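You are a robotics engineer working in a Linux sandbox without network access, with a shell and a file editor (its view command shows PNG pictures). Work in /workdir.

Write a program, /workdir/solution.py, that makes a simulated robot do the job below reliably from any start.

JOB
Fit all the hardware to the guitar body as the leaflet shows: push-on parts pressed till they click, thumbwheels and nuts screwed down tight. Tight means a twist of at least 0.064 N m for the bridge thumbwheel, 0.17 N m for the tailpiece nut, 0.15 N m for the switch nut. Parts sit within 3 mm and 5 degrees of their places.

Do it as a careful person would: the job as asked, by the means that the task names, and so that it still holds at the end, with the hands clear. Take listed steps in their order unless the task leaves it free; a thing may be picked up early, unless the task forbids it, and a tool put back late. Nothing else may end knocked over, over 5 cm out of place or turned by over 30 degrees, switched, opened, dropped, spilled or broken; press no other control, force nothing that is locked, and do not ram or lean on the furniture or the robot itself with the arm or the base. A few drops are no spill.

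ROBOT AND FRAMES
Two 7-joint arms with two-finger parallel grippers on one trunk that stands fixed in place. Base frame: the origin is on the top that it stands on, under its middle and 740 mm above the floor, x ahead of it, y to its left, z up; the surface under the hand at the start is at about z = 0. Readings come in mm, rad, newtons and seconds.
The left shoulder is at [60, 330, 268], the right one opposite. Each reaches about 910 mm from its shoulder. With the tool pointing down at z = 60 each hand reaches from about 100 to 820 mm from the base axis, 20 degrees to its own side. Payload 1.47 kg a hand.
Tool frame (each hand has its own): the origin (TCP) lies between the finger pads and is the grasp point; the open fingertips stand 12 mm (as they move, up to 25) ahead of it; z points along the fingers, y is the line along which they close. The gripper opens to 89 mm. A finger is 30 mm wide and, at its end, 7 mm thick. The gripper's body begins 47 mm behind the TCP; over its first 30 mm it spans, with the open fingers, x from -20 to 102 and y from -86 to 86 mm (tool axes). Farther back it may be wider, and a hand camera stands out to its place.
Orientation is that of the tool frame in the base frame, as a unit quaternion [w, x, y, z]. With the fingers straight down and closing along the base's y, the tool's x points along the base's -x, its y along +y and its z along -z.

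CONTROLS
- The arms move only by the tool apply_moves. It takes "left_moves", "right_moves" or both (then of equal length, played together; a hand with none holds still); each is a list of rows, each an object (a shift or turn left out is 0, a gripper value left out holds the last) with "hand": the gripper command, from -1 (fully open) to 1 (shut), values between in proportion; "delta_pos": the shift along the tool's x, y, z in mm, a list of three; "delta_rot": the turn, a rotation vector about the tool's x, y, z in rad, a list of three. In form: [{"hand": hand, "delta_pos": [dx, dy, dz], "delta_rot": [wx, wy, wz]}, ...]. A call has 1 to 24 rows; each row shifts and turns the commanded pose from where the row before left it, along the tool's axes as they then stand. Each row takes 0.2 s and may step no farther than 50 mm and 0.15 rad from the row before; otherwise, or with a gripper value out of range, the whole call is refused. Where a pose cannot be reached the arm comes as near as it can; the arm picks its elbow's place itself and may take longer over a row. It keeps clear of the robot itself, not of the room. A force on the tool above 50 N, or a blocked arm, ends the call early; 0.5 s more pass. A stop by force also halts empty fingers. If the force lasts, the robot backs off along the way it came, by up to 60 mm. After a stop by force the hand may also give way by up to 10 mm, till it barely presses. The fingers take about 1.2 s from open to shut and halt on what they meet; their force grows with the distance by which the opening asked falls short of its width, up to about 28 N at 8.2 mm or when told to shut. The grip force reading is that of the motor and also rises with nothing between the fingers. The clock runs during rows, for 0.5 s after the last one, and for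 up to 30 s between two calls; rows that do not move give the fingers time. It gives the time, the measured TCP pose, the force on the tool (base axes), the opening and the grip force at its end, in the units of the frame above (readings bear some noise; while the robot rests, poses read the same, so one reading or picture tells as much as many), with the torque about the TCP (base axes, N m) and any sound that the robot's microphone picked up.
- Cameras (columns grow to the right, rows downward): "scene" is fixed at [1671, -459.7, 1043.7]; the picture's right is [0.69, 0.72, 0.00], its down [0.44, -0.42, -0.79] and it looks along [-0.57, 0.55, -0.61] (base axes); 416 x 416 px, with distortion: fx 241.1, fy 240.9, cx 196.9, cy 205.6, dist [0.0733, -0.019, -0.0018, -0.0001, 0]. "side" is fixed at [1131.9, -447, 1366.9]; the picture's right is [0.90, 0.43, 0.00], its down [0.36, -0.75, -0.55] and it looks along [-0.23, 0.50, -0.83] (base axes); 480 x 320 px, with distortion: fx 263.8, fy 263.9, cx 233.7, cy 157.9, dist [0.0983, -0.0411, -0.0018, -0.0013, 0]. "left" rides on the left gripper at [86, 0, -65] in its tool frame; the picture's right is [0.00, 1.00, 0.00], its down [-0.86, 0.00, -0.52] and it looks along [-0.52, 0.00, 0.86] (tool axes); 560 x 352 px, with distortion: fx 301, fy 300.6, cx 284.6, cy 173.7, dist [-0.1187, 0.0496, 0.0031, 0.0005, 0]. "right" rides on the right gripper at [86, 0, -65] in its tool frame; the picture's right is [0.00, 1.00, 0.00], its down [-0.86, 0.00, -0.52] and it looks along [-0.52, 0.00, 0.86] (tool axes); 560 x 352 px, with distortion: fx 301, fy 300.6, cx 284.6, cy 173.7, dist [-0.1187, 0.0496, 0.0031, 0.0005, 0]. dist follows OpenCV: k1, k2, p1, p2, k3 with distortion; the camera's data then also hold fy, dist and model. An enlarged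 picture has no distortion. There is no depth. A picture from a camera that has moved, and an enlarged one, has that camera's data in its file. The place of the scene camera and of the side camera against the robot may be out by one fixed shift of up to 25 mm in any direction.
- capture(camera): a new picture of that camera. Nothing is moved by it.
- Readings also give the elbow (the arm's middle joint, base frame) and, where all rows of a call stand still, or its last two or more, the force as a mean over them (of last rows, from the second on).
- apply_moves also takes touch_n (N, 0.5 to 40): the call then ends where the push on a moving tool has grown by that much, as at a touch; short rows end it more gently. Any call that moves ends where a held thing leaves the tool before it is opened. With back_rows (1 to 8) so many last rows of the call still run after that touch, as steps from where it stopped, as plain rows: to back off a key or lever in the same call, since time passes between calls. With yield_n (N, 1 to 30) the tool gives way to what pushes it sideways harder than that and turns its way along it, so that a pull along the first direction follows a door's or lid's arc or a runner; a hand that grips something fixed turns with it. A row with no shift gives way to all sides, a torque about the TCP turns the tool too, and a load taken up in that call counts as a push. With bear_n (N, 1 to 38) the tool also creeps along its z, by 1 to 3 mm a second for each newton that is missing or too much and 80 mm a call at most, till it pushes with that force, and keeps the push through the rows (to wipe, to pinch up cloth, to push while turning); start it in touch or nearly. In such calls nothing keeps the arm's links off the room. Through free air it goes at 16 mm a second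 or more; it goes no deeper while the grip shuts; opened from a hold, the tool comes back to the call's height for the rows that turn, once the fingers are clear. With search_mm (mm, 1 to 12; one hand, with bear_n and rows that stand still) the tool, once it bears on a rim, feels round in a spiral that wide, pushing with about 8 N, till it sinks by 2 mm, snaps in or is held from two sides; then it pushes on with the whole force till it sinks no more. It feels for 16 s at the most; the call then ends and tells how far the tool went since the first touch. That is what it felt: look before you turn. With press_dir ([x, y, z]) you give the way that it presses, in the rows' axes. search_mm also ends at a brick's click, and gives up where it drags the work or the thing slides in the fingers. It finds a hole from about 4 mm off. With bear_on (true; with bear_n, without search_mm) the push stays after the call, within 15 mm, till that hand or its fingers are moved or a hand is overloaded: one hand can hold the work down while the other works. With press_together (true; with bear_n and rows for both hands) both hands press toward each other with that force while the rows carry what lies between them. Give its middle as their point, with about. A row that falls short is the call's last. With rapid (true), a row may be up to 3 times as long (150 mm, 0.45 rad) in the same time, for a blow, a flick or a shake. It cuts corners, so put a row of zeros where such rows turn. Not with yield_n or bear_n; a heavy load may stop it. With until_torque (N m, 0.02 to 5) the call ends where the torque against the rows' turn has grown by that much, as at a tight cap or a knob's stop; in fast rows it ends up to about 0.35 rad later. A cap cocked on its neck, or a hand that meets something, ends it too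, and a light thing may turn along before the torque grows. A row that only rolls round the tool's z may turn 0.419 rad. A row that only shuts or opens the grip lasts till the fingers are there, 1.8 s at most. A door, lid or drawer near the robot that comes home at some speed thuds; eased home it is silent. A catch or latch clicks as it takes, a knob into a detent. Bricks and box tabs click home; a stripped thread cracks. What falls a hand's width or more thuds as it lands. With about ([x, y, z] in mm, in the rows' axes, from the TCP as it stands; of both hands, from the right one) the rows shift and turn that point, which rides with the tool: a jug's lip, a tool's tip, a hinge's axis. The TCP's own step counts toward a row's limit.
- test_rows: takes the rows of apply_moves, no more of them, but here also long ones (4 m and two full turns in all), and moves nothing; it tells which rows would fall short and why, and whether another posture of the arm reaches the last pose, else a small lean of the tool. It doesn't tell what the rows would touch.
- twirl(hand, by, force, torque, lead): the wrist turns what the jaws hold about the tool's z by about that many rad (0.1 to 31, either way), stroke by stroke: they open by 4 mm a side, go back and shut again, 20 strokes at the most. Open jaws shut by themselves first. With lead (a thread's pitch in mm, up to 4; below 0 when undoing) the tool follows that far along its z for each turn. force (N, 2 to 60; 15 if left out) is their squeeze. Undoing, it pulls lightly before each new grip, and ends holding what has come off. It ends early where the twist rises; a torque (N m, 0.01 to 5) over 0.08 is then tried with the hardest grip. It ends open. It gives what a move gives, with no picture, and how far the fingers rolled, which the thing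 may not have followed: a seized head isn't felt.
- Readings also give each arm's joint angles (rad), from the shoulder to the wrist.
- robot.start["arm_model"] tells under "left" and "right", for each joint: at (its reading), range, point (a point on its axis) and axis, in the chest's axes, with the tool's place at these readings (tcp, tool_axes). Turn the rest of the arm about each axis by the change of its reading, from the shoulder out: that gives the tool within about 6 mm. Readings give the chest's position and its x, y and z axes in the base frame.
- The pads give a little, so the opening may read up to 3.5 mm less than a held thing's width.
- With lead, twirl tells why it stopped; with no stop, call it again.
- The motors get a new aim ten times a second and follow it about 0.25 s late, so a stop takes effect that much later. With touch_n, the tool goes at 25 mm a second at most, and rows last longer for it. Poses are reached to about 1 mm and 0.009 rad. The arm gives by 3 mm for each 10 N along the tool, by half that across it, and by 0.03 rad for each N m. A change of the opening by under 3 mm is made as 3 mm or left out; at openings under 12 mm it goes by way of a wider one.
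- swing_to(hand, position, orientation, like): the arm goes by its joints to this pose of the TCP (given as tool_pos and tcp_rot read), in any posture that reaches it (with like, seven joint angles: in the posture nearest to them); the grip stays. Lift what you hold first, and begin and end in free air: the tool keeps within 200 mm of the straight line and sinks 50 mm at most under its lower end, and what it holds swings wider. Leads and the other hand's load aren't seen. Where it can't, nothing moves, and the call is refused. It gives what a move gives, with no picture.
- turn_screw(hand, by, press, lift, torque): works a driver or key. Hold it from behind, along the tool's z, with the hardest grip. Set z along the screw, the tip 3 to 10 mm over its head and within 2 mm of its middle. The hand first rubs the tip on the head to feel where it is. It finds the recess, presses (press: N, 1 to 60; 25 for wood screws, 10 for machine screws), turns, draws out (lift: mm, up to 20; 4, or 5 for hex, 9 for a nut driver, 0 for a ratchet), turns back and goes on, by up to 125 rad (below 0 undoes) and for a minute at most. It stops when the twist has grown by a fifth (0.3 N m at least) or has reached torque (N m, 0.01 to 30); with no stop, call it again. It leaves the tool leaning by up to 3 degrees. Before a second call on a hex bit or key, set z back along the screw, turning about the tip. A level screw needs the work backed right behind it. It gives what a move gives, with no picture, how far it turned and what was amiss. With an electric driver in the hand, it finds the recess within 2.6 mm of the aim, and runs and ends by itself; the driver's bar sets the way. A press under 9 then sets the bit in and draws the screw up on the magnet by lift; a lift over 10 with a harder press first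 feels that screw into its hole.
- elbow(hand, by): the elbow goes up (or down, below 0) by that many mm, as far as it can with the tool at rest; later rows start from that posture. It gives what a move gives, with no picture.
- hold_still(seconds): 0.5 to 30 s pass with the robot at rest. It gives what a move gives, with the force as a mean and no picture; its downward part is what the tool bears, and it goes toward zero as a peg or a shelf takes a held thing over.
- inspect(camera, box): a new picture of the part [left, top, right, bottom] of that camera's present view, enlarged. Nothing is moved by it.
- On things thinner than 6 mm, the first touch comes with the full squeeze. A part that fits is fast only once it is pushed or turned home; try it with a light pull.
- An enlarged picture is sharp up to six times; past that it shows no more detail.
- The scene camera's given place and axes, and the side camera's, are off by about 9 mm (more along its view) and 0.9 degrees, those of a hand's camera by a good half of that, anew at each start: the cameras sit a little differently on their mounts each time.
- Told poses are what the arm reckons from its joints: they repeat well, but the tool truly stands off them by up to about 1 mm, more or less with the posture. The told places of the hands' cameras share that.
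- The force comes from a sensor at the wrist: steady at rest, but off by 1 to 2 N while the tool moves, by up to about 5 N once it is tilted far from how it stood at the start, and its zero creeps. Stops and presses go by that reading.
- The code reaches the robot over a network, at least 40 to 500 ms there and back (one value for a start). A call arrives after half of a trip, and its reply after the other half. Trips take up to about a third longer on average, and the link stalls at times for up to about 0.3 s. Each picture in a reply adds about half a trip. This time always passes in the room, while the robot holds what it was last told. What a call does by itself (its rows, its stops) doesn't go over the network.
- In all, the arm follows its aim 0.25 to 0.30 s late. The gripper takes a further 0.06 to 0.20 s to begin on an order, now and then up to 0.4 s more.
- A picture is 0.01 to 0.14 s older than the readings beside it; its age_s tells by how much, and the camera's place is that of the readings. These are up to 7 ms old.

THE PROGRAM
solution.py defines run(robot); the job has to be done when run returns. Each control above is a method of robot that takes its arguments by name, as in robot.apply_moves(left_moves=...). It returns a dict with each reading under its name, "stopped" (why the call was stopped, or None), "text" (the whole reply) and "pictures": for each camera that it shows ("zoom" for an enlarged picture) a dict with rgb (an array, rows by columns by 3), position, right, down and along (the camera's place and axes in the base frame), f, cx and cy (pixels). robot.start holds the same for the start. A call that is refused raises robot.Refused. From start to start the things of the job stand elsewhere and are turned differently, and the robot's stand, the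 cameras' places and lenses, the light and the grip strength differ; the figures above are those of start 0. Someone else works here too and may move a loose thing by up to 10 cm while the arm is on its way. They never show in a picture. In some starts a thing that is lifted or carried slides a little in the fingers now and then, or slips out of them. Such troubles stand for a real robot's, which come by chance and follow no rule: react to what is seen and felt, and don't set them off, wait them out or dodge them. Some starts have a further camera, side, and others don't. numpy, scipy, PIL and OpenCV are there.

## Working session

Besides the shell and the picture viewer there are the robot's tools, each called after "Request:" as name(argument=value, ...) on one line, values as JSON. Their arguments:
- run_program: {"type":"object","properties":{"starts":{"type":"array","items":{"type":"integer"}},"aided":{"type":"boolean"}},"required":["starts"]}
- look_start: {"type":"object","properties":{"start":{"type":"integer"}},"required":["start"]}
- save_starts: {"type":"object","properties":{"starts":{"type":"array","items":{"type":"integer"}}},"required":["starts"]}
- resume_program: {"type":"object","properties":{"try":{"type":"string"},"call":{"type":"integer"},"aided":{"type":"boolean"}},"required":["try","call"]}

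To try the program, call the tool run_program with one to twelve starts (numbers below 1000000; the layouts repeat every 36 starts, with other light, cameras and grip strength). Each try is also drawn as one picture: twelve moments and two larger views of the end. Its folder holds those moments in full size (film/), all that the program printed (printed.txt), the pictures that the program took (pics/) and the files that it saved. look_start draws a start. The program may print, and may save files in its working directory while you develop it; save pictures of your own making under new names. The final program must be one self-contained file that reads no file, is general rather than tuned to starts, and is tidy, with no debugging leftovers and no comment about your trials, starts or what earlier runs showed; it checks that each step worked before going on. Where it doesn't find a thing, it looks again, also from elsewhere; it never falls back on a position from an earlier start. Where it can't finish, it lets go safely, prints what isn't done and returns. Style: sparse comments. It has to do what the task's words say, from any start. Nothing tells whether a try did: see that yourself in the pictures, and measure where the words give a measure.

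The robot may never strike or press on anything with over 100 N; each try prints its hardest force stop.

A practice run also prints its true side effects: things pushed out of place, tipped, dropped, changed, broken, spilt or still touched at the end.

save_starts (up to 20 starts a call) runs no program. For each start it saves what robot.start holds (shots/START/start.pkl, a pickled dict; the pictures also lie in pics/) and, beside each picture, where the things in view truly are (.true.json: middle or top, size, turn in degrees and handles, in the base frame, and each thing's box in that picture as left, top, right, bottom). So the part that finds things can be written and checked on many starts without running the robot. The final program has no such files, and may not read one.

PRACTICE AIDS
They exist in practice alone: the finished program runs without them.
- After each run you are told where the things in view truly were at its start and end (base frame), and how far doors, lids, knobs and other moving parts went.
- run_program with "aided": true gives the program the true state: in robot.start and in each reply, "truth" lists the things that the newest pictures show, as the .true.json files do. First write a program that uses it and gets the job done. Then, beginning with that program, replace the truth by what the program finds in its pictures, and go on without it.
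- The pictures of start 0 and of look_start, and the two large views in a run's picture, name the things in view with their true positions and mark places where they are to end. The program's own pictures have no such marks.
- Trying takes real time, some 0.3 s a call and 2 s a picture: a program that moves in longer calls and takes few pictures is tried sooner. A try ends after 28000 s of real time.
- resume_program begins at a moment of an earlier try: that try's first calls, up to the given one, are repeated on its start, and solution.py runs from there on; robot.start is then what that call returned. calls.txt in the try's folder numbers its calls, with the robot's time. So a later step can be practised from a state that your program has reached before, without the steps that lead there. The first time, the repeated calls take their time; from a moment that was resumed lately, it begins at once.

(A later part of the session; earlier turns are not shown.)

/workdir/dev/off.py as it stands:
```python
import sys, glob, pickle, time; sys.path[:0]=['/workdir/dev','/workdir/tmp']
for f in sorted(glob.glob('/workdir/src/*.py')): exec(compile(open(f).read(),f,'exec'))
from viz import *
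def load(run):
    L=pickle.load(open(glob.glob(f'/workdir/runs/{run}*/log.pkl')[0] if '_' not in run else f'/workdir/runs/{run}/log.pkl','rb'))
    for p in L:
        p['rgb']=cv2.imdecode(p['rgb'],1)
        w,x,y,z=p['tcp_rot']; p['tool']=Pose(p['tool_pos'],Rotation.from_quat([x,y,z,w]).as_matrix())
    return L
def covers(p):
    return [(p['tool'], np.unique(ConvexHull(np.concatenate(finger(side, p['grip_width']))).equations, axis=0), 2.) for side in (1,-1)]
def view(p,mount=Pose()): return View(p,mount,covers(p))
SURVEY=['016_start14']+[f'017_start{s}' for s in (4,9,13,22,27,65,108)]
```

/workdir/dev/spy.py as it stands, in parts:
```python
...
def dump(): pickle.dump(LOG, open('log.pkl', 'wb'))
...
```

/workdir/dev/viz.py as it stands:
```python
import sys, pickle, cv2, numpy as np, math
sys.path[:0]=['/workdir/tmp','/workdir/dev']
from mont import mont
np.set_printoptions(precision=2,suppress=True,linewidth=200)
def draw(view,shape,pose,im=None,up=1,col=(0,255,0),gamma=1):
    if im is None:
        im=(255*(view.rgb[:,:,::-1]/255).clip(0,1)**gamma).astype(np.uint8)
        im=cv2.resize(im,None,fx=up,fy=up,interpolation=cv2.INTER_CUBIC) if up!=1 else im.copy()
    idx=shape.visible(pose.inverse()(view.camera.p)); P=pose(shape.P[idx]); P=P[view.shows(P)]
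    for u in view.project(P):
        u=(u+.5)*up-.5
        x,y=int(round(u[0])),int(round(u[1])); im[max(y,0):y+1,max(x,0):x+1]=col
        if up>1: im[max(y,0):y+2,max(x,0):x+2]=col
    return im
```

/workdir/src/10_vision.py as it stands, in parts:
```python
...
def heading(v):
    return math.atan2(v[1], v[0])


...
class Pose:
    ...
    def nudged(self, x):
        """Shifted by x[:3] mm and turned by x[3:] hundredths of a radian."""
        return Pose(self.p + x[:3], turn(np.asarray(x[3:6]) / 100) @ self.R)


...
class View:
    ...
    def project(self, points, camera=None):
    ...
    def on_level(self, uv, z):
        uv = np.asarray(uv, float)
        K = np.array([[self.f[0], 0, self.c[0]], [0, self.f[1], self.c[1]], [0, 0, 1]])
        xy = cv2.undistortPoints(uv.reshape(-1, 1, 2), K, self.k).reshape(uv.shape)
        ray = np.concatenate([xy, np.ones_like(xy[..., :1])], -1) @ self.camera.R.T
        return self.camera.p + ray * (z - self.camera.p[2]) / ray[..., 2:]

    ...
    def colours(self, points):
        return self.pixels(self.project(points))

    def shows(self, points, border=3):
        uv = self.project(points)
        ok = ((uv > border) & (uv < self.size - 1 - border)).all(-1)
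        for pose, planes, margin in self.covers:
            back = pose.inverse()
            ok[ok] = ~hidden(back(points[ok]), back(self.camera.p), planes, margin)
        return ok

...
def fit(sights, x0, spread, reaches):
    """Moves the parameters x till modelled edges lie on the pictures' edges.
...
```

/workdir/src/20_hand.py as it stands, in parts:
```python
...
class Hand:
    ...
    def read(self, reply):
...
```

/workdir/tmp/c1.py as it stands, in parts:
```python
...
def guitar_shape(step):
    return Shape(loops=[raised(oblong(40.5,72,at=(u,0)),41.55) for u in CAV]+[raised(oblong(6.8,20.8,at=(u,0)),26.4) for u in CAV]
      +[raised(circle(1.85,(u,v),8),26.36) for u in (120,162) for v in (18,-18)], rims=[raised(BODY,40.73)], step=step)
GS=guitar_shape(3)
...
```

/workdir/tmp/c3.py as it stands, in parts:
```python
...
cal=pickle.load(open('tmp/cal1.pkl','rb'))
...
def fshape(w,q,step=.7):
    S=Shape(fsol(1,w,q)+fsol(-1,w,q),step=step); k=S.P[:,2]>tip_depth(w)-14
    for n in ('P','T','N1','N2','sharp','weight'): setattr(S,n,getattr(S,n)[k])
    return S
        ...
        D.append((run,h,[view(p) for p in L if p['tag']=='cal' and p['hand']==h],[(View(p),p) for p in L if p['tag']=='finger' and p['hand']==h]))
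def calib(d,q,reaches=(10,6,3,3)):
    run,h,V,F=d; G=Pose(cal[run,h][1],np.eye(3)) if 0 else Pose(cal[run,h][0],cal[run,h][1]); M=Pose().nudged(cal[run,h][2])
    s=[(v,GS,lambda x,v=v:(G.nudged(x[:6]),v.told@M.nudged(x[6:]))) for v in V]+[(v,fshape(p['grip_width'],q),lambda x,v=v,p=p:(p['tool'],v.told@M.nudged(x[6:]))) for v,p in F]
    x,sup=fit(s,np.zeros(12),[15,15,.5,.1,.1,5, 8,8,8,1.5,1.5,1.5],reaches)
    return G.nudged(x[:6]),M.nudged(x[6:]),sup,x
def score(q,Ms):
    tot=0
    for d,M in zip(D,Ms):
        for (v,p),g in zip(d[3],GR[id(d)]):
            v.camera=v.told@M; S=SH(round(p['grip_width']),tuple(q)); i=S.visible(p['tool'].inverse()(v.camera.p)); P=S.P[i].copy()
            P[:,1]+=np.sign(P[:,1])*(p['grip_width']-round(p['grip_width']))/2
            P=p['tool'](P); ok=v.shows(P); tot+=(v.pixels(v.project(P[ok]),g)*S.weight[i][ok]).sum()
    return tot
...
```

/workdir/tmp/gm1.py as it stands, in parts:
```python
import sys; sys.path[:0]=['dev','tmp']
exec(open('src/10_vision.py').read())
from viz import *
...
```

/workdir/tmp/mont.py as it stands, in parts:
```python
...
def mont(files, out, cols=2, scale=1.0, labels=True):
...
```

View /workdir/tmp/a.png

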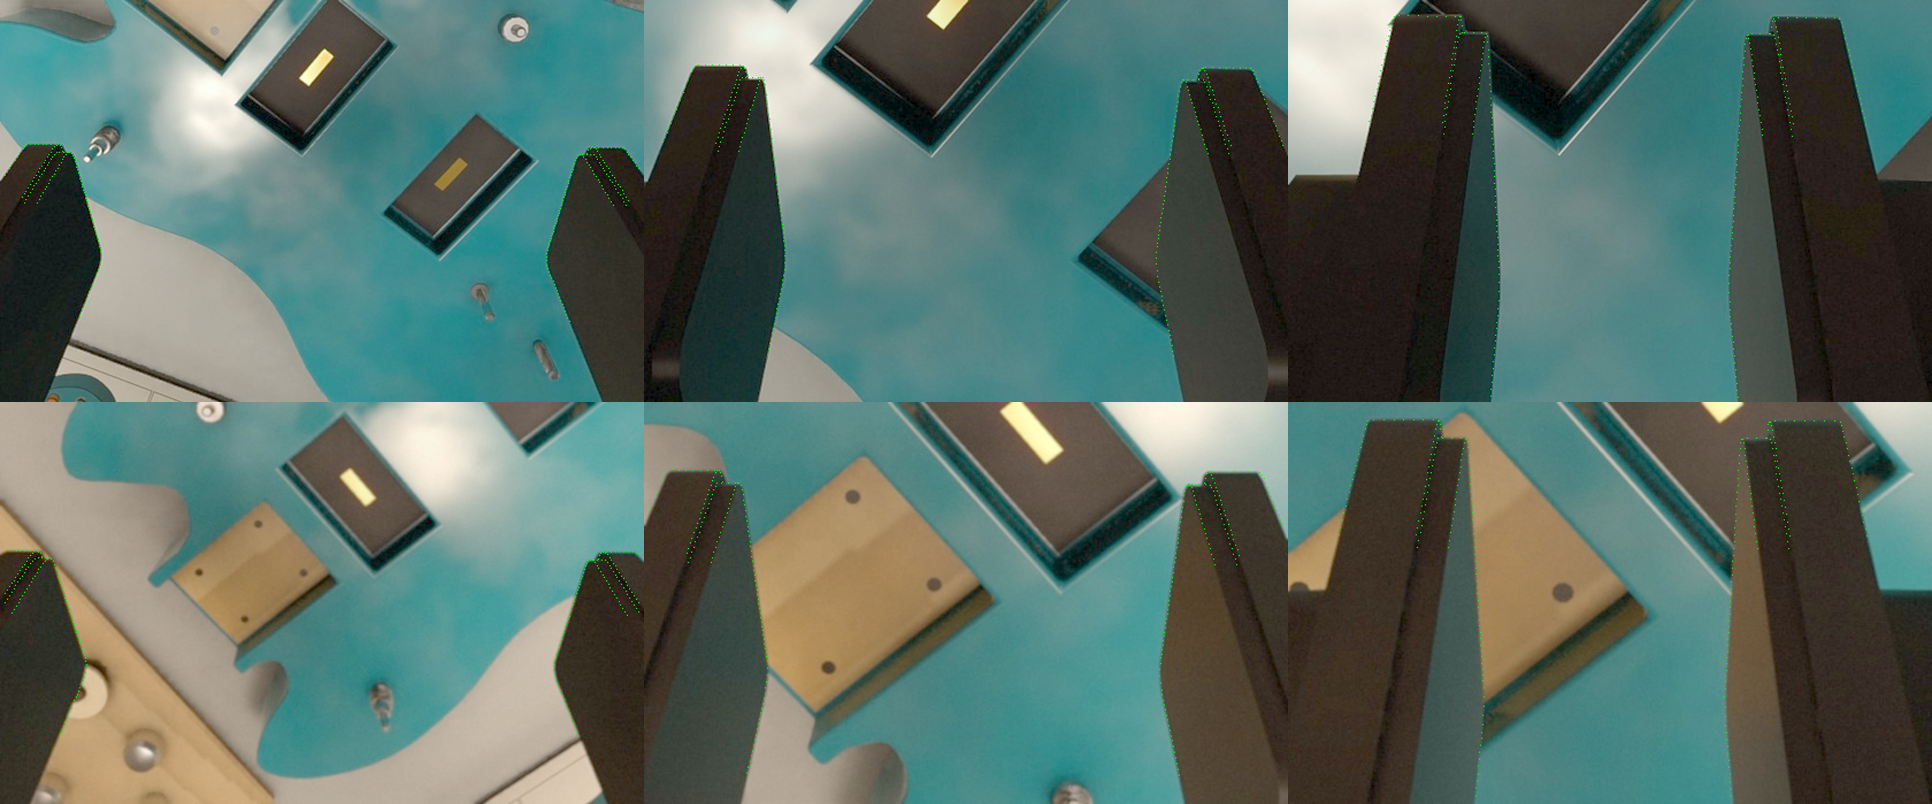

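```bash
cd /workdir && cat > tmp/c4.py <<'E'
s=open('tmp/c3.py').read(); exec(s[:s.index('def score')])
q=np.array([14.5,.7,2.4,15.5,0,2.2,2,7,0])
ims=[]
for d in D:
    run,h,V,F=d
    G,M,sup,x=calib(d,q,(12,8,5,3,3))
    # free focal scale and distortion
    f0=[v.f.copy() for v in V+[v for v,p in F]]; k0=V[0].k.copy()
    res=[]
    for sc in (.97,.98,.99,1,1.01,1.02,1.03):
        for v,f in zip(V+[v for v,p in F],f0): v.f=f*sc
        g,m,su,xx=calib(d,q,(12,8,5,3,3)); res.append((su[:5].mean(),g.p[2]))
    for v,f in zip(V+[v for v,p in F],f0): v.f=f
    print(run,h,f0[0],k0,np.array(res).T[0]*100,np.array(res).T[1])
    if (run,h)==('017_start108','left'):
        for v in V: v.camera=v.told@M; ims.append(draw(v,GS,G))
        for v,p in F[:1]: v.camera=v.told@M; ims.append(draw(v,GS,G))
mont(ims,'tmp/a.png',3,1.15)
E
time python3 tmp/c4.py
```

```text
016_start14 left [301.  300.6] [-0.12  0.05  0.    0.    0.  ] [84.43 88.74 91.25 91.28 89.31 85.56 80.65] [ 3.73  2.23  0.69 -0.86 -2.42 -4.01 -5.56]
016_start14 right [301.  300.6] [-0.12  0.05  0.    0.    0.  ] [86.   89.95 92.63 93.46 92.11 89.12 85.05] [ 3.82  2.25  0.67 -0.92 -2.5  -4.08 -5.68]
017_start4 left [301.  300.6] [-0.12  0.05  0.    0.    0.  ] [81.77 86.87 90.66 92.64 92.28 89.81 85.89] [ 4.08  2.51  0.93 -0.62 -2.16 -3.7  -5.18]
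017_start4 right [301.  300.6] [-0.12  0.05  0.    0.    0.  ] [86.76 90.95 93.63 94.2  92.65 89.51 85.33] [ 4.55  2.91  1.25 -0.4  -2.06 -3.71 -5.35]
017_start9 left [301.  300.6] [-0.12  0.05  0.    0.    0.  ] [82.07 87.27 90.97 92.53 91.71 88.51 83.98] [ 4.27  2.7   1.07 -0.53 -2.11 -3.67 -5.19]
017_start9 right [301.  300.6] [-0.12  0.05  0.    0.    0.  ] [84.13 88.18 91.09 92.23 91.17 88.17 84.05] [ 4.04  2.65  1.2  -0.29 -1.79 -3.28 -4.7 ]
017_start13 left [301.  300.6] [-0.12  0.05  0.    0.    0.  ] [81.24 86.32 90.26 92.43 92.11 89.62 85.51] [ 4.16  2.65  1.14 -0.42 -1.99 -3.55 -5.08]
017_start13 right [301.  300.6] [-0.12  0.05  0.    0.    0.  ] [85.22 88.87 90.75 90.58 88.47 85.15 81.25] [ 2.73  1.11 -0.52 -2.15 -3.76 -5.33 -6.9 ]
017_start22 left [301.  300.6] [-0.12  0.05  0.    0.    0.  ] [85.01 89.24 92.05 93.23 92.   88.83 84.47] [ 3.92  2.38  0.79 -0.77 -2.32 -3.88 -5.5 ]
017_start22 right [301.  300.6] [-0.12  0.05  0.    0.    0.  ] [84.1  88.39 91.58 92.99 91.83 89.1  85.27] [ 4.15  2.78  1.36 -0.12 -1.59 -3.02 -4.38]
017_start27 left [301.  300.6] [-0.12  0.05  0.    0.    0.  ] [78.78 83.69 87.67 90.1  90.3  88.7  85.23] [ 4.12  2.54  0.93 -0.66 -2.24 -3.8  -5.33]
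017_start27 right [301.  300.6] [-0.12  0.05  0.    0.    0.  ] [87.51 91.6  93.98 94.03 91.59 87.56 82.63] [ 3.79  2.38  0.89 -0.59 -2.07 -3.53 -4.91]
017_start65 left [301.  300.6] [-0.12  0.05  0.    0.    0.  ] [85.85 90.07 92.68 93.44 92.05 88.99 85.06] [ 4.02  2.51  0.98 -0.53 -2.04 -3.56 -5.04]
017_start65 right [301.  300.6] [-0.12  0.05  0.    0.    0.  ] [85.84 89.61 91.88 92.47 91.27 88.59 84.69] [ 3.13  1.56  0.04 -1.44 -2.91 -4.42 -5.95]
017_start108 left [301.  300.6] [-0.12  0.05  0.    0.    0.  ] [85.93 89.01 90.14 89.32 86.94 83.2  78.51] [-0.04 -1.59 -3.15 -4.73 -6.31 -7.83 -9.3 ]
017_start108 right [301.  300.6] [-0.12  0.05  0.    0.    0.  ] [81.27 86.15 89.71 91.03 90.17 87.18 82.88] [ 4.32  2.93  1.45 -0.05 -1.57 -3.1  -4.56]
real	0m32.674s
user	0m32.469s
sys	0m0.195s
```

View /workdir/tmp/a.png

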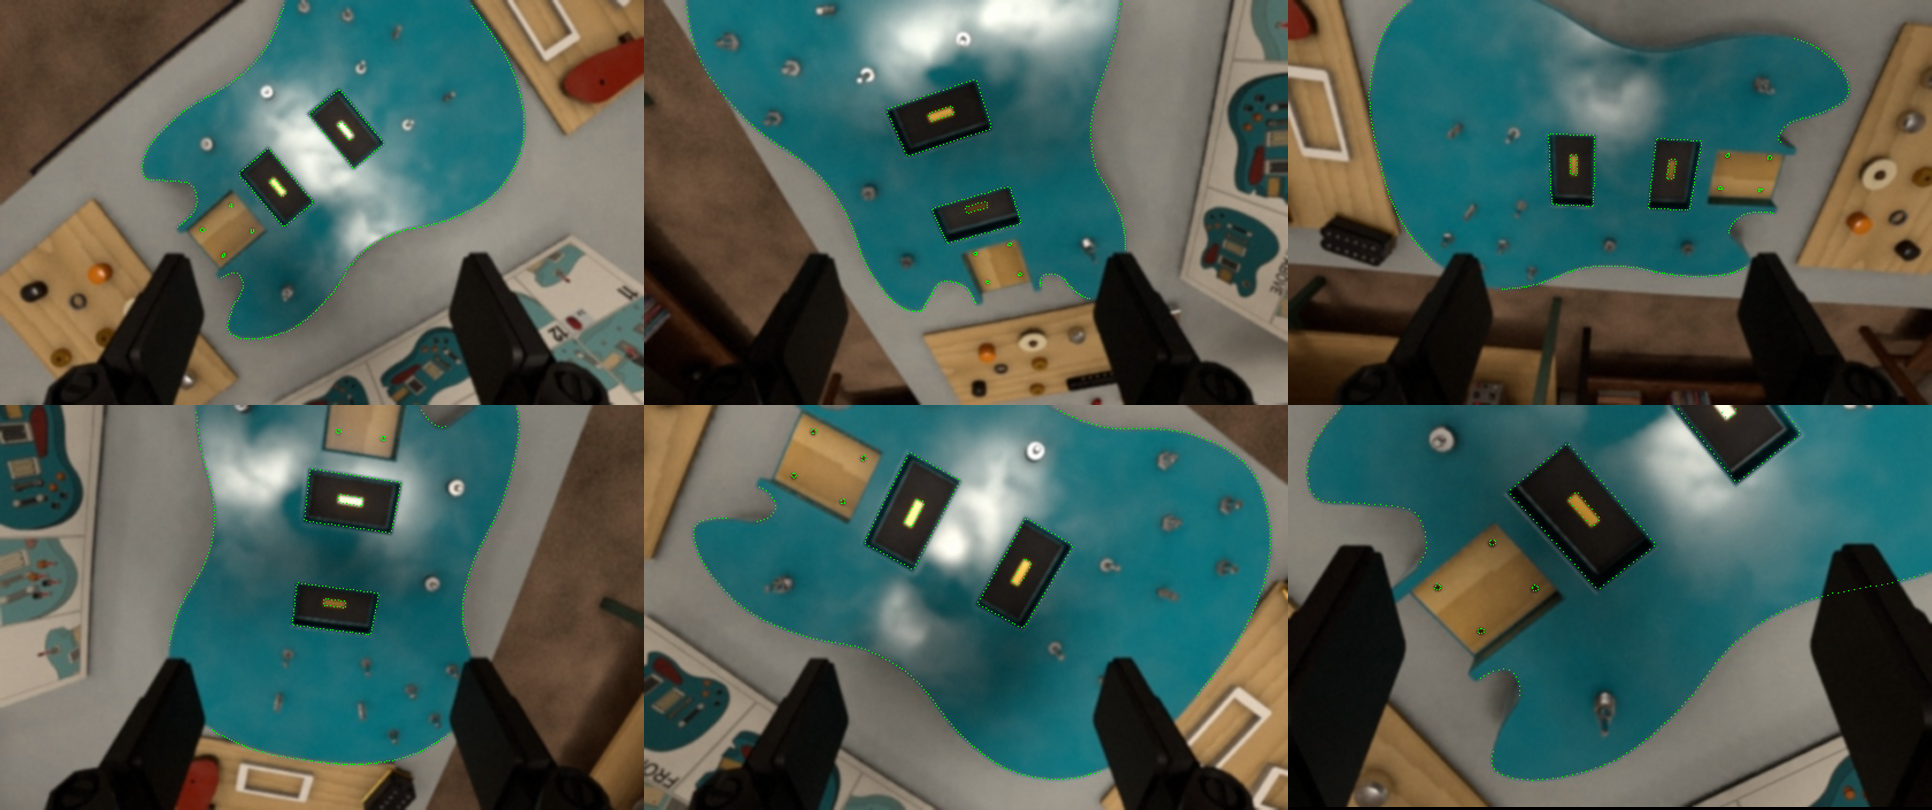

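```bash
cd /workdir && cat > tmp/c5.py <<'E'
s=open('tmp/c3.py').read(); exec(s[:s.index('def calib')])
q=np.array([14.5,.7,2.4,15.5,0,2.2,2,7,0])
GS2=guitar_shape(1.5)
def mount(x,k=0): M=Pose().nudged(x); M.R=M.R*[1,1,1/(1+(x[6]+k)/100)]; return M
for mode,(sz,sf,sk) in enumerate(((.3,1,0),(3,1,0),(.3,1,1))):
  R=[]
  for d in D:
    run,h,V,F=d; G=Pose(*cal[run,h][:2]); G.p[2]=0; x0=np.r_[np.zeros(6),cal[run,h][2],0,0]
    Z2=[view(p) for v,p in F]
    s=[(v,GS,lambda x,v=v:(G.nudged(x[:6]),v.told@mount(x[6:]))) for v in V]+[(v,GS2,lambda x,v=v:(G.nudged(x[:6]),v.told@mount(x[6:],x[13]))) for v in Z2[:1]]+[(v,fshape(p['grip_width'],q),lambda x,v=v,p=p:(p['tool'],v.told@mount(x[6:],x[13]))) for v,p in F]
    x,sup=fit(s,x0,[15,15,sz,.1,.1,5, 8,8,8,1.5,1.5,1.5,sf,sk],(12,8,5,3,3))
    R.append(np.r_[x[2],x[6:],sup[:5].mean(),sup[5],sup[6:].mean()])
    if mode!=1: print(run,h,R[-1])
  R=np.array(R); print('mean',R.mean(0),'\nstd',R.std(0))
E
time python3 tmp/c5.py
```

```text
016_start14 left [-0.04  1.89  2.09  7.46  0.05  0.24  0.45 -0.48  0.    0.91  0.93  0.69]
016_start14 right [-0.73 -0.07  0.06 -3.89 -0.19  0.36  0.23 -0.07  0.    0.93  0.92  0.71]
017_start4 left [-0.95  4.37 -0.91  5.76 -0.62  1.15  0.43  0.34  0.    0.93  0.93  0.72]
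017_start4 right [-0.28 -1.16 -2.44  4.17 -0.58  0.23  0.39 -0.07  0.    0.94  0.9   0.76]
017_start9 left [-0.44 -5.88  1.8  12.74 -0.58  0.43 -1.03  0.11  0.    0.92  0.88  0.69]
017_start9 right [-0.08 -1.38  6.39  4.58  0.55  0.29 -0.57 -0.16  0.    0.92  0.89  0.7 ]
017_start13 left [-0.71  0.69  0.27  6.77  0.45  0.3  -0.35  0.33  0.    0.92  0.91  0.68]
017_start13 right [-1.26  2.44 -2.4   5.04 -1.31  0.01 -0.3  -0.55  0.    0.91  0.89  0.68]
017_start22 left [-0.4   5.1  -0.51 -4.05  0.43  0.1   0.18 -0.13  0.    0.93  0.89  0.78]
017_start22 right [-0.09  4.75 -5.32  1.18  0.72  1.01 -0.3  -0.05  0.    0.93  0.89  0.66]
017_start27 left [-1.2   0.07  4.6   9.81 -0.16  0.02 -0.1   0.5   0.    0.9   0.91  0.69]
017_start27 right [ 0.2  -3.1   2.08 -0.24 -1.24  0.58 -1.06 -0.58  0.    0.94  0.91  0.75]
017_start65 left [ 0.02 -0.31  5.49 -6.22  0.01  0.32 -0.15 -0.26  0.    0.93  0.91  0.77]
017_start65 right [-1.21 -2.01  3.74  3.25  0.58  0.34 -0.   -0.1   0.    0.92  0.92  0.62]
017_start108 left [-2.42 -1.8   7.25 -4.66  1.07  1.01  0.03 -1.34  0.    0.89  0.91  0.7 ]
017_start108 right [-0.11  0.77 -3.75  5.4   0.22 -0.52  0.32  0.03  0.    0.91  0.92  0.67]
mean [-0.61  0.27  1.15  2.94 -0.04  0.37 -0.11 -0.15  0.    0.92  0.91  0.7 ] 
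std [0.66 2.87 3.58 5.31 0.67 0.41 0.46 0.43 0.   0.01 0.01 0.04]
mean [-0.86  0.28  1.18  2.8  -0.01  0.37 -0.11 -0.03  0.    0.92  0.91  0.7 ] 
std [0.95 2.87 3.59 5.34 0.68 0.4  0.46 0.4  0.   0.01 0.01 0.04]
016_start14 left [ 0.11  1.91  2.05  7.28  0.01  0.23  0.47 -0.51  0.23  0.91  0.93  0.69]
016_start14 right [-0.52 -0.06  0.   -4.04 -0.24  0.35  0.24 -0.13  0.21  0.93  0.92  0.71]
017_start4 left [-0.76  4.39 -0.97  5.57 -0.68  1.14  0.47  0.28  0.26  0.93  0.93  0.72]
017_start4 right [-0.14 -1.15 -2.48  4.09 -0.61  0.22  0.4  -0.12  0.13  0.94  0.9   0.75]
017_start9 left [-0.24 -5.87  1.73 12.35 -0.65  0.43 -1.01  0.09  0.45  0.92  0.89  0.69]
017_start9 right [-0.12 -1.38  6.41  4.67  0.56  0.29 -0.56 -0.16 -0.09  0.92  0.89  0.7 ]
017_start13 left [-0.61  0.7   0.24  6.64  0.42  0.3  -0.33  0.31  0.16  0.92  0.92  0.68]
017_start13 right [-0.96  2.45 -2.48  4.9  -1.38  0.   -0.29 -0.65  0.27  0.91  0.89  0.68]
017_start22 left [-0.19  5.09 -0.57 -4.41  0.37  0.1   0.19 -0.14  0.36  0.93  0.9   0.78]
017_start22 right [-0.15  4.76 -5.3   1.27  0.74  1.01 -0.3  -0.03 -0.1   0.93  0.89  0.66]
017_start27 left [-1.03  0.07  4.54  9.61 -0.21  0.02 -0.08  0.45  0.27  0.9   0.91  0.69]
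017_start27 right [ 0.22 -3.11  2.07 -0.29 -1.25  0.58 -1.07 -0.58  0.05  0.94  0.91  0.75]
017_start65 left [ 0.21 -0.29  5.42 -6.42 -0.04  0.31 -0.13 -0.3   0.24  0.93  0.91  0.77]
017_start65 right [-0.78 -2.    3.61  2.93  0.47  0.34  0.02 -0.21  0.42  0.93  0.93  0.62]
017_start108 left [-2.16 -1.76  7.17 -5.08  1.    0.99  0.08 -1.41  0.45  0.9   0.89  0.7 ]
017_start108 right [-0.13  0.77 -3.74  5.45  0.23 -0.52  0.32  0.03 -0.05  0.91  0.92  0.67]
mean [-0.45  0.28  1.11  2.78 -0.08  0.36 -0.1  -0.19  0.2   0.92  0.91  0.7 ] 
std [0.58 2.87 3.56 5.33 0.67 0.4  0.46 0.43 0.17 0.01 0.02 0.04]
real	0m14.768s
user	0m14.642s
sys	0m0.224s
```

```bash
cd /workdir && cat > tmp/c6.py <<'E'
s=open('tmp/c3.py').read(); exec(s[:s.index('def calib')])
q=np.array([14.5,.7,2.4,15.5,0,2.2,2,7,0])
GS2=guitar_shape(1.5)
def mount(x):
    M=Pose().nudged(x); K=np.array([[1+x[6]/100,0,0],[0,1+(x[6]+x[7])/100,0],[x[8]/100,x[9]/100,1]]); M.R=M.R@K; return M
for mode,(sz,sf,sa,sc,dk) in enumerate(((.5,1,0,0,0),(.5,1,.5,1,0),(.5,1,0,1,1))):
  R=[]
  for d in D:
    run,h,V,F=d; G=Pose(*cal[run,h][:2]); G.p[2]=0; x0=np.r_[np.zeros(6),cal[run,h][2],0,0,0,0]
    Z2=[view(p) for v,p in F]; k0=V[0].k.copy()
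    s=[(v,GS,lambda x,v=v:(G.nudged(x[:6]),v.told@mount(x[6:]))) for v in V]+[(v,GS2,lambda x,v=v:(G.nudged(x[:6]),v.told@mount(x[6:]))) for v in Z2[:1]]+[(v,fshape(p['grip_width'],q),lambda x,v=v,p=p:(p['tool'],v.told@mount(x[6:]))) for v,p in F]
    best=[]
    for k in (np.arange(-.02,.021,.005) if dk else [0]):
        for v in V: v.k=k0+[k,0,0,0,0]
        x,sup=fit(s,x0,[15,15,sz,.1,.1,5, 8,8,8,1.5,1.5,1.5,sf,sa,sc,sc],(12,8,5,3,3)); best.append((sup[:5].mean(),k,x,sup))
    for v in V: v.k=k0
    _,k,x,sup=max(best,key=lambda b:b[0])
    R.append(np.r_[x[2],x[6:],k*100,100*sup[:5].mean(),100*sup[5],100*sup[6:].mean()])
    if mode: print(run,h,R[-1])
  R=np.array(R); print('mean',R.mean(0),'\nstd',R.std(0))
E
time python3 tmp/c6.py
```

```text
mean [-0.75  0.27  1.17  2.86 -0.02  0.37 -0.11 -0.08  0.    0.    0.    0.   92.09 90.67 70.42] 
std [0.82 2.87 3.58 5.33 0.67 0.41 0.46 0.4  0.   0.   0.   0.   1.32 1.43 4.26]
016_start14 left [ 0.41  1.93  1.95  7.54  0.36  0.38  0.43 -0.63 -0.02  0.17 -0.45  0.   91.61 92.69 68.85]
016_start14 right [-0.52 -0.1   0.01 -3.77 -0.05  0.28  0.23 -0.2   0.12 -0.11 -0.21  0.   93.45 92.48 70.35]
017_start4 left [-0.18  4.32 -1.14  6.08 -0.19  0.86  0.48 -0.06  0.19 -0.37 -0.66  0.   93.6  93.44 71.78]
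017_start4 right [ 0.2  -1.21 -2.55  4.39 -0.38  0.08  0.39 -0.33  0.13 -0.21 -0.32  0.   94.17 90.65 75.78]
017_start9 left [ 0.02 -5.81  1.69 13.03 -0.35  0.71 -1.04 -0.22  0.23  0.36 -0.35  0.   92.26 88.66 69.82]
017_start9 right [ 0.06 -1.45  6.35  4.63  0.53  0.01 -0.53 -0.19 -0.06 -0.36 -0.02  0.   92.77 89.47 69.74]
017_start13 left [-0.26  0.72  0.17  7.04  0.72  0.42 -0.36 -0.    0.23  0.15 -0.4   0.   92.54 91.96 68.25]
017_start13 right [-0.39  2.41 -2.66  5.32 -0.81 -0.01 -0.31 -0.93  0.12 -0.04 -0.75  0.   90.98 90.59 67.91]
017_start22 left [-0.07  5.22 -0.58 -3.85  0.62  0.47  0.17 -0.36  0.2   0.49 -0.28  0.   93.52 90.13 78.54]
017_start22 right [-0.24  4.75 -5.3   1.1   0.64  0.97 -0.29  0.06 -0.05 -0.05  0.11  0.   93.05 89.38 65.74]
017_start27 left [-0.19  0.05  4.37 10.25  0.38 -0.09 -0.07 -0.06  0.31 -0.14 -0.79  0.   91.19 91.85 69.9 ]
017_start27 right [ 0.25 -3.1   2.06 -0.24 -1.21  0.6  -1.07 -0.59 -0.02  0.02 -0.04  0.   94.27 91.43 75.48]
017_start65 left [ 0.34 -0.25  5.39 -5.99  0.16  0.55 -0.17 -0.47  0.13  0.28 -0.24  0.   93.03 91.49 77.41]
017_start65 right [-0.43 -2.16  3.45  3.66  0.95 -0.33  0.14 -0.51  0.22 -0.84 -0.62  0.   92.35 93.6  65.7 ]
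017_start108 left [-2.52 -1.87  7.13 -4.93  1.54  0.74  0.04 -1.19 -0.1  -0.34 -0.55  0.   89.84 90.88 69.53]
017_start108 right [ 0.22  0.78 -3.88  5.37  0.5  -0.4   0.3  -0.03 -0.07  0.14 -0.38  0.   91.03 91.96 67.94]
mean [-0.21  0.26  1.03  3.1   0.21  0.33 -0.11 -0.36  0.1  -0.05 -0.37  0.   92.48 91.29 70.8 ] 
std [0.66 2.88 3.57 5.4  0.67 0.4  0.46 0.34 0.13 0.32 0.25 0.   1.22 1.39 3.83]
016_start14 left [ 0.41  1.93  1.95  7.56  0.36  0.38  0.43 -0.64  0.    0.17 -0.44  0.   91.57 92.71 68.86]
016_start14 right [-0.48 -0.1  -0.04 -3.88  0.04  0.28  0.23 -0.13  0.   -0.1  -0.32  0.   93.48 92.36 70.28]
017_start4 left [-0.3   4.32 -1.16  5.89 -0.15  0.85  0.48  0.12  0.   -0.38 -0.69  0.   93.46 93.26 71.92]
017_start4 right [ 0.21 -1.2  -2.59  4.28 -0.32  0.08  0.4  -0.24  0.   -0.2  -0.4   0.   94.13 90.27 75.72]
017_start9 left [-0.14 -5.83  1.65 12.75 -0.26  0.7  -1.07  0.03  0.    0.34 -0.45  0.   92.06 88.5  69.62]
017_start9 right [ 0.11 -1.45  6.35  4.7   0.53  0.02 -0.53 -0.26  0.   -0.35 -0.02  0.   92.73 89.42 69.84]
017_start13 left [-0.38  0.71  0.13  6.81  0.77  0.4  -0.37  0.22  0.    0.12 -0.45  0.   92.42 91.74 68.09]
017_start13 right [-0.38  2.42 -2.7   5.21 -0.74 -0.01 -0.3  -0.85  0.   -0.03 -0.84  0.   90.95 90.34 67.81]
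017_start22 left [-0.26  5.21 -0.61 -4.14  0.69  0.46  0.16 -0.12  0.    0.47 -0.34  0.   93.37 90.07 78.47]
017_start22 right [-0.2   4.75 -5.29  1.16  0.64  0.97 -0.29 -0.    0.   -0.06  0.11  0.   93.05 89.4  65.69]
017_start27 left [-0.39  0.04  4.34  9.94  0.47 -0.14 -0.08  0.24  0.   -0.19 -0.88  0.   90.7  92.   69.72]
017_start27 right [ 0.26 -3.1   2.07 -0.22 -1.21  0.6  -1.07 -0.6   0.    0.02 -0.04  0.   94.27 91.43 75.47]
017_start65 left [ 0.28 -0.25  5.38 -6.14  0.2   0.55 -0.17 -0.35  0.    0.29 -0.28  0.   93.1  91.26 77.33]
017_start65 right [-0.38 -2.14  3.4   3.29  0.8  -0.3   0.15 -0.15  0.   -0.81 -0.5  -0.5  92.19 93.42 65.37]
017_start108 left [-2.15 -1.87  7.11 -4.81  1.19  0.68  0.05 -1.21  0.   -0.41 -0.23 -0.5  89.81 90.59 69.38]
017_start108 right [ 0.17  0.78 -3.88  5.43  0.87 -0.4   0.29 -0.22  0.    0.15 -0.76  0.5  91.08 91.98 68.13]
mean [-0.22  0.26  1.01  2.99  0.24  0.32 -0.11 -0.26  0.   -0.06 -0.41 -0.03 92.4  91.17 70.73] 
std [0.57 2.89 3.57 5.35 0.63 0.4  0.47 0.38 0.   0.32 0.28 0.21 1.25 1.4  3.85]
real	0m32.891s
user	0m32.713s
sys	0m0.234s
```

```bash
cd /workdir && cat > tmp/c7.py <<'E'
s=open('tmp/c3.py').read(); exec(s[:s.index('def calib')])
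q=np.array([14.5,.7,2.4,15.5,0,2.2,2,7,0])
GS2=guitar_shape(1.5)
def mount(x):
    M=Pose().nudged(x); K=np.array([[1+x[6]/100,0,0],[0,1+(x[6]+x[7])/100,0],[x[8]/100,x[9]/100,1]]); M.R=M.R@K; return M
for mode,(sz,sf,sa,sc) in enumerate(((.3,1,0,0),(.3,1,.3,1))):
  R=[]
  for d in D:
    run,h,V,F=d; G=Pose(*cal[run,h][:2]); G.p[2]=0; x0=np.r_[np.zeros(6),np.zeros(10),np.zeros(36)]
    Z2=[view(p) for v,p in F]; k0=V[0].k.copy()
    s=[(v,GS if i<5 else GS2,lambda x,v=v,i=i:(G.nudged(x[:6]+x[16+6*i:22+6*i]),v.told@mount(x[6:]))) for i,v in enumerate(V+Z2[:1])]+[(v,fshape(p['grip_width'],q),lambda x,v=v,p=p:(p['tool'],v.told@mount(x[6:]))) for v,p in F]
    x,sup=fit(s[:6],x0,[15,15,sz,0,0,5, 8,8,8,1.5,1.5,1.5]+[0]*40,(24,16,10,6))
    x,sup=fit(s,x,[15,15,0,0,0,5, 8,8,8,1.5,1.5,1.5,sf,sa,sc,sc]+[.5,.5,.5,.1,.1,.1]*6,(16,10,5,3,3))
    R.append(np.r_[x[6:16],x[16:].reshape(6,6)[:,2].mean(),x[16:].reshape(6,6)[:,:3].std(),100*sup[:5].mean(),100*sup[5],100*sup[6:].mean()])
    print(run,h,R[-1],G.nudged(x[:6]).p[:2],round(math.degrees(heading(G.nudged(x[:6]).R[:,0])),2))
  R=np.array(R); print('mean',R.mean(0),'\nstd',R.std(0))
E
time python3 tmp/c7.py
```

```text
016_start14 left [ 1.72  2.08  7.59  0.05  0.43  0.52 -0.6   0.    0.    0.   -0.01  0.36 92.91 93.69 69.04] [539.75  24.79] 88.18
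016_start14 right [ 0.02  0.08 -3.68 -0.17  0.28  0.21 -0.27  0.    0.    0.   -0.19  0.25 94.18 92.43 70.55] [539.3   24.96] 88.26
017_start4 left [ 4.73 -0.8   6.21 -0.5   0.8   0.35 -0.08  0.    0.    0.   -0.4   0.64 93.99 93.87 74.41] [516.39  32.49] 94.37
017_start4 right [-1.14 -2.39  4.33 -0.53  0.19  0.32 -0.25  0.    0.    0.   -0.12  0.22 94.56 90.57 75.8 ] [518.83  33.18] 94.11
017_start9 left [-6.11  1.84 13.1  -0.51  0.68 -0.95 -0.23  0.    0.    0.   -0.25  0.48 93.32 90.04 70.48] [536.29 -75.2 ] 84.7
017_start9 right [-1.28  6.45  4.67  0.61  0.19 -0.62 -0.25  0.    0.    0.    0.08  0.31 93.5  89.53 70.21] [536.44 -75.4 ] 84.59
017_start13 left [ 0.6   0.41  7.15  0.62  0.38 -0.4  -0.09  0.    0.    0.   -0.26  0.45 93.22 93.17 68.16] [513.26  24.97] 89.84
017_start13 right [ 2.39 -2.28  5.41 -1.19  0.04 -0.35 -0.93  0.    0.    0.   -0.51  0.48 92.5  91.49 67.68] [513.25  24.37] 90.0
017_start22 left [ 4.75 -0.51 -3.77  0.44  0.41  0.24 -0.39  0.    0.    0.   -0.24  0.51 94.72 91.97 79.56] [527.2  -79.75] 90.15
017_start22 right [ 4.78 -5.32  1.2   0.72  0.99 -0.3  -0.05  0.    0.    0.    0.07  0.19 93.75 89.39 65.72] [527.04 -80.14] 90.3
017_start27 left [ 0.03  4.8  10.39  0.07  0.06 -0.11 -0.14  0.    0.    0.   -0.35  0.56 91.74 92.5  69.94] [528.97 -64.4 ] 93.45
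017_start27 right [-3.18  2.05 -0.37 -1.27  0.63 -1.11 -0.45  0.    0.    0.    0.    0.18 94.91 91.57 75.5 ] [528.65 -64.31] 93.55
017_start65 left [-0.6   5.44 -6.05 -0.02  0.56 -0.14 -0.39  0.    0.    0.    0.02  0.38 94.11 93.41 77.78] [529.89  26.64] 88.27
017_start65 right [-1.83  3.8   3.88  0.66  0.15 -0.16 -0.64  0.    0.    0.   -0.31  0.49 93.43 93.47 62.51] [529.56  24.79] 88.01
017_start108 left [-1.17  7.27 -4.02  1.08  0.55  0.23 -1.86  0.    0.    0.   -0.77  0.78 91.85 94.53 72.04] [538.58 -33.84] 92.68
017_start108 right [ 0.65 -3.74  5.47  0.24 -0.43  0.25 -0.05  0.    0.    0.   -0.05  0.22 92.22 92.3  67.5 ] [537.56 -34.58] 92.98
mean [ 0.27  1.2   3.22  0.02  0.37 -0.13 -0.42  0.    0.    0.   -0.21  0.41 93.43 92.12 71.06] 
std [2.87 3.58 5.35 0.66 0.33 0.46 0.44 0.   0.   0.   0.23 0.17 0.95 1.54 4.42]
016_start14 left [ 1.75  1.99  7.56  0.17  0.46  0.52 -0.6   0.01  0.07 -0.22  0.08  0.33 92.91 93.56 69.09] [539.72  24.83] 88.19
016_start14 right [ 0.02 -0.05 -3.68 -0.04  0.27  0.21 -0.29  0.06 -0.01 -0.26 -0.06  0.19 94.23 92.47 70.48] [539.25  24.91] 88.27
017_start4 left [ 4.69 -1.11  6.15 -0.15  0.72  0.37 -0.1   0.08 -0.13 -0.66 -0.08  0.5  94.13 93.8  74.23] [516.29  32.56] 94.37
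017_start4 right [-1.24 -2.53  4.33 -0.4   0.05  0.33 -0.28  0.07 -0.25 -0.27  0.04  0.13 94.58 90.96 75.93] [518.79  33.11] 94.11
017_start9 left [-6.06  1.64 13.09 -0.29  0.74 -0.98 -0.26  0.11  0.13 -0.44 -0.02  0.37 93.28 90.01 70.66] [536.24 -75.12] 84.72
017_start9 right [-1.36  6.5   4.66  0.55  0.08 -0.6  -0.23 -0.07 -0.2   0.11  0.04  0.28 93.56 89.56 70.2 ] [536.46 -75.43] 84.58
017_start13 left [ 0.61  0.15  7.18  0.87  0.41 -0.41 -0.18  0.19  0.05 -0.54  0.01  0.23 93.32 93.06 68.26] [513.16  25.04] 89.83
017_start13 right [ 2.42 -2.67  5.36 -0.77  0.09 -0.35 -0.98  0.12  0.09 -0.81 -0.08  0.27 92.52 92.01 68.15] [513.1   24.29] 90.01
017_start22 left [ 4.85 -0.69 -3.73  0.58  0.53  0.23 -0.45  0.14  0.22 -0.32 -0.07  0.43 94.7  91.91 79.76] [527.16 -79.68] 90.15
017_start22 right [ 4.93 -5.17  1.2   0.56  1.14 -0.32 -0.01 -0.12  0.3   0.32 -0.08  0.32 93.73 89.83 67.06] [527.09 -80.03] 90.29
017_start27 left [-0.01  4.44 10.44  0.36  0.01 -0.09 -0.25  0.25 -0.09 -0.69  0.04  0.24 91.76 92.56 70.23] [528.79 -64.31] 93.44
017_start27 right [-3.12  2.08 -0.4  -1.28  0.7  -1.12 -0.42 -0.05  0.13  0.04 -0.04  0.18 94.91 91.63 75.64] [528.66 -64.28] 93.55
017_start65 left [-0.59  5.38 -6.11  0.08  0.57 -0.15 -0.35 -0.05  0.02 -0.15  0.08  0.37 94.16 93.35 77.75] [529.88  26.66] 88.27
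017_start65 right [-2.15  3.44  3.79  0.86 -0.49  0.08 -0.63  0.18 -0.98 -0.54 -0.06  0.18 93.02 93.72 66.8 ] [529.56  24.58] 87.88
017_start108 left [-1.2   6.74 -4.15  1.66  0.5   0.22 -1.83  0.04 -0.07 -1.03 -0.29  0.71 92.12 94.99 72.45] [538.44 -33.71] 92.69
017_start108 right [ 0.78 -3.84  5.35  0.43 -0.31  0.24 -0.01 -0.08  0.25 -0.26  0.06  0.22 92.24 92.32 68.2 ] [537.53 -34.54] 92.99
mean [ 0.27  1.02  3.19  0.2   0.34 -0.11 -0.43  0.06 -0.03 -0.36 -0.03  0.31 93.45 92.23 71.56] 
std [2.9  3.53 5.36 0.68 0.41 0.47 0.43 0.11 0.29 0.34 0.09 0.14 0.94 1.5  3.85]
real	0m16.833s
user	0m26.799s
sys	0m0.175s
```

```bash
cd /workdir && python3 - <<'E'
import re
s=open('src/10_vision.py').read()
s=s.replace("ray = np.concatenate([xy, np.ones_like(xy[..., :1])], -1) @ self.camera.R.T","ray = np.concatenate([xy, np.ones_like(xy[..., :1])], -1) @ np.linalg.inv(self.camera.R)")
open('src/10_vision.py','w').write(s)
E
cat > tmp/c8.py <<'E'
s=open('tmp/c3.py').read(); exec(s[:s.index('def calib')])
q=np.array([14.5,.7,2.4,15.5,0,2.2,2,7,0])
GS2=guitar_shape(1.5)
def mount(x):
    M=Pose().nudged(x); M.R=M.R*[1,1,1-x[6]/100]; return M
out={}
for d in D:
    run,h,V,F=d; G=Pose(*cal[run,h][:2]); G.p[2]=0; x0=np.zeros(49)
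    Z2=[view(p) for v,p in F]
    s=[(v,GS if i<5 else GS2,lambda x,v=v,i=i:(G.nudged(x[:6]+x[13+6*i:19+6*i]),v.told@mount(x[6:]))) for i,v in enumerate(V+Z2[:1])]+[(v,fshape(p['grip_width'],q),lambda x,v=v,p=p:(p['tool'],v.told@mount(x[6:]))) for v,p in F]
    x,sup=fit(s[:6],x0,[15,15,0,0,0,5, 8,8,8,1.5,1.5,1.5]+[0]*37,(24,16,10,6))
    x,sup=fit(s,x,[15,15,0,0,0,5, 8,8,8,1.5,1.5,1.5,1]+[.5,.5,.5,.1,.1,.1]*6,(16,10,5,3,3))
    g=G.nudged(x[:6]); out[run,h]=(g.p,g.R,mount(x[6:]).p,mount(x[6:]).R)
pickle.dump(out,open('tmp/cal2.pkl','wb'))
E
python3 tmp/c8.py
cat >> dev/off.py <<'E'
def cal2(run,h):
    c=pickle.load(open('/workdir/tmp/cal2.pkl','rb'))[run,h]; return Pose(*c[:2]),Pose(*c[2:])
E
cat > tmp/v2.py <<'E'
exec(open('dev/off.py').read())
ims=[]
for run in SURVEY[:6]:
    L=load(run); h='left'; G,M=cal2(run,h)
    V=[view(p,M) for p in L if p['tag'].startswith('tile') and p['hand']==h]
    xs=np.arange(300,720,.7); ys=np.arange(130,600,.7)
    grid=np.stack([*np.meshgrid(xs,ys),np.full((len(ys),len(xs)),12.)],-1)
    out=np.zeros(grid.shape); best=np.full(grid.shape[:2],1e9)
    for v in V:
        ok=v.shows(grid.reshape(-1,3)).reshape(best.shape); d=np.linalg.norm(v.project(grid)-v.size/2,axis=-1); m=ok&(d<best)
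        out[m]=v.colours(grid)[m]; best[m]=d[m]
    ims.append(out[::-1,:,::-1].astype(np.uint8)); print([v.camera.p for v in V[::3]])
mont(ims,'tmp/a.png',3,1)
E
python3 tmp/v2.py
```

```text
[array([394.92, 358.67, 404.98]), array([595.43, 359.07, 404.88])]
[array([396.29, 354.09, 406.33]), array([596.61, 354.87, 405.55])]
[array([394.67, 367.06, 399.1 ]), array([594.62, 367.14, 398.9 ])]
[array([395.81, 360.72, 405.27]), array([596.69, 360.42, 404.97])]
[array([399.58, 356.55, 416.11]), array([599.37, 355.95, 415.52])]
[array([390.47, 360.88, 402.48]), array([590.74, 360.59, 402.4 ])]
```

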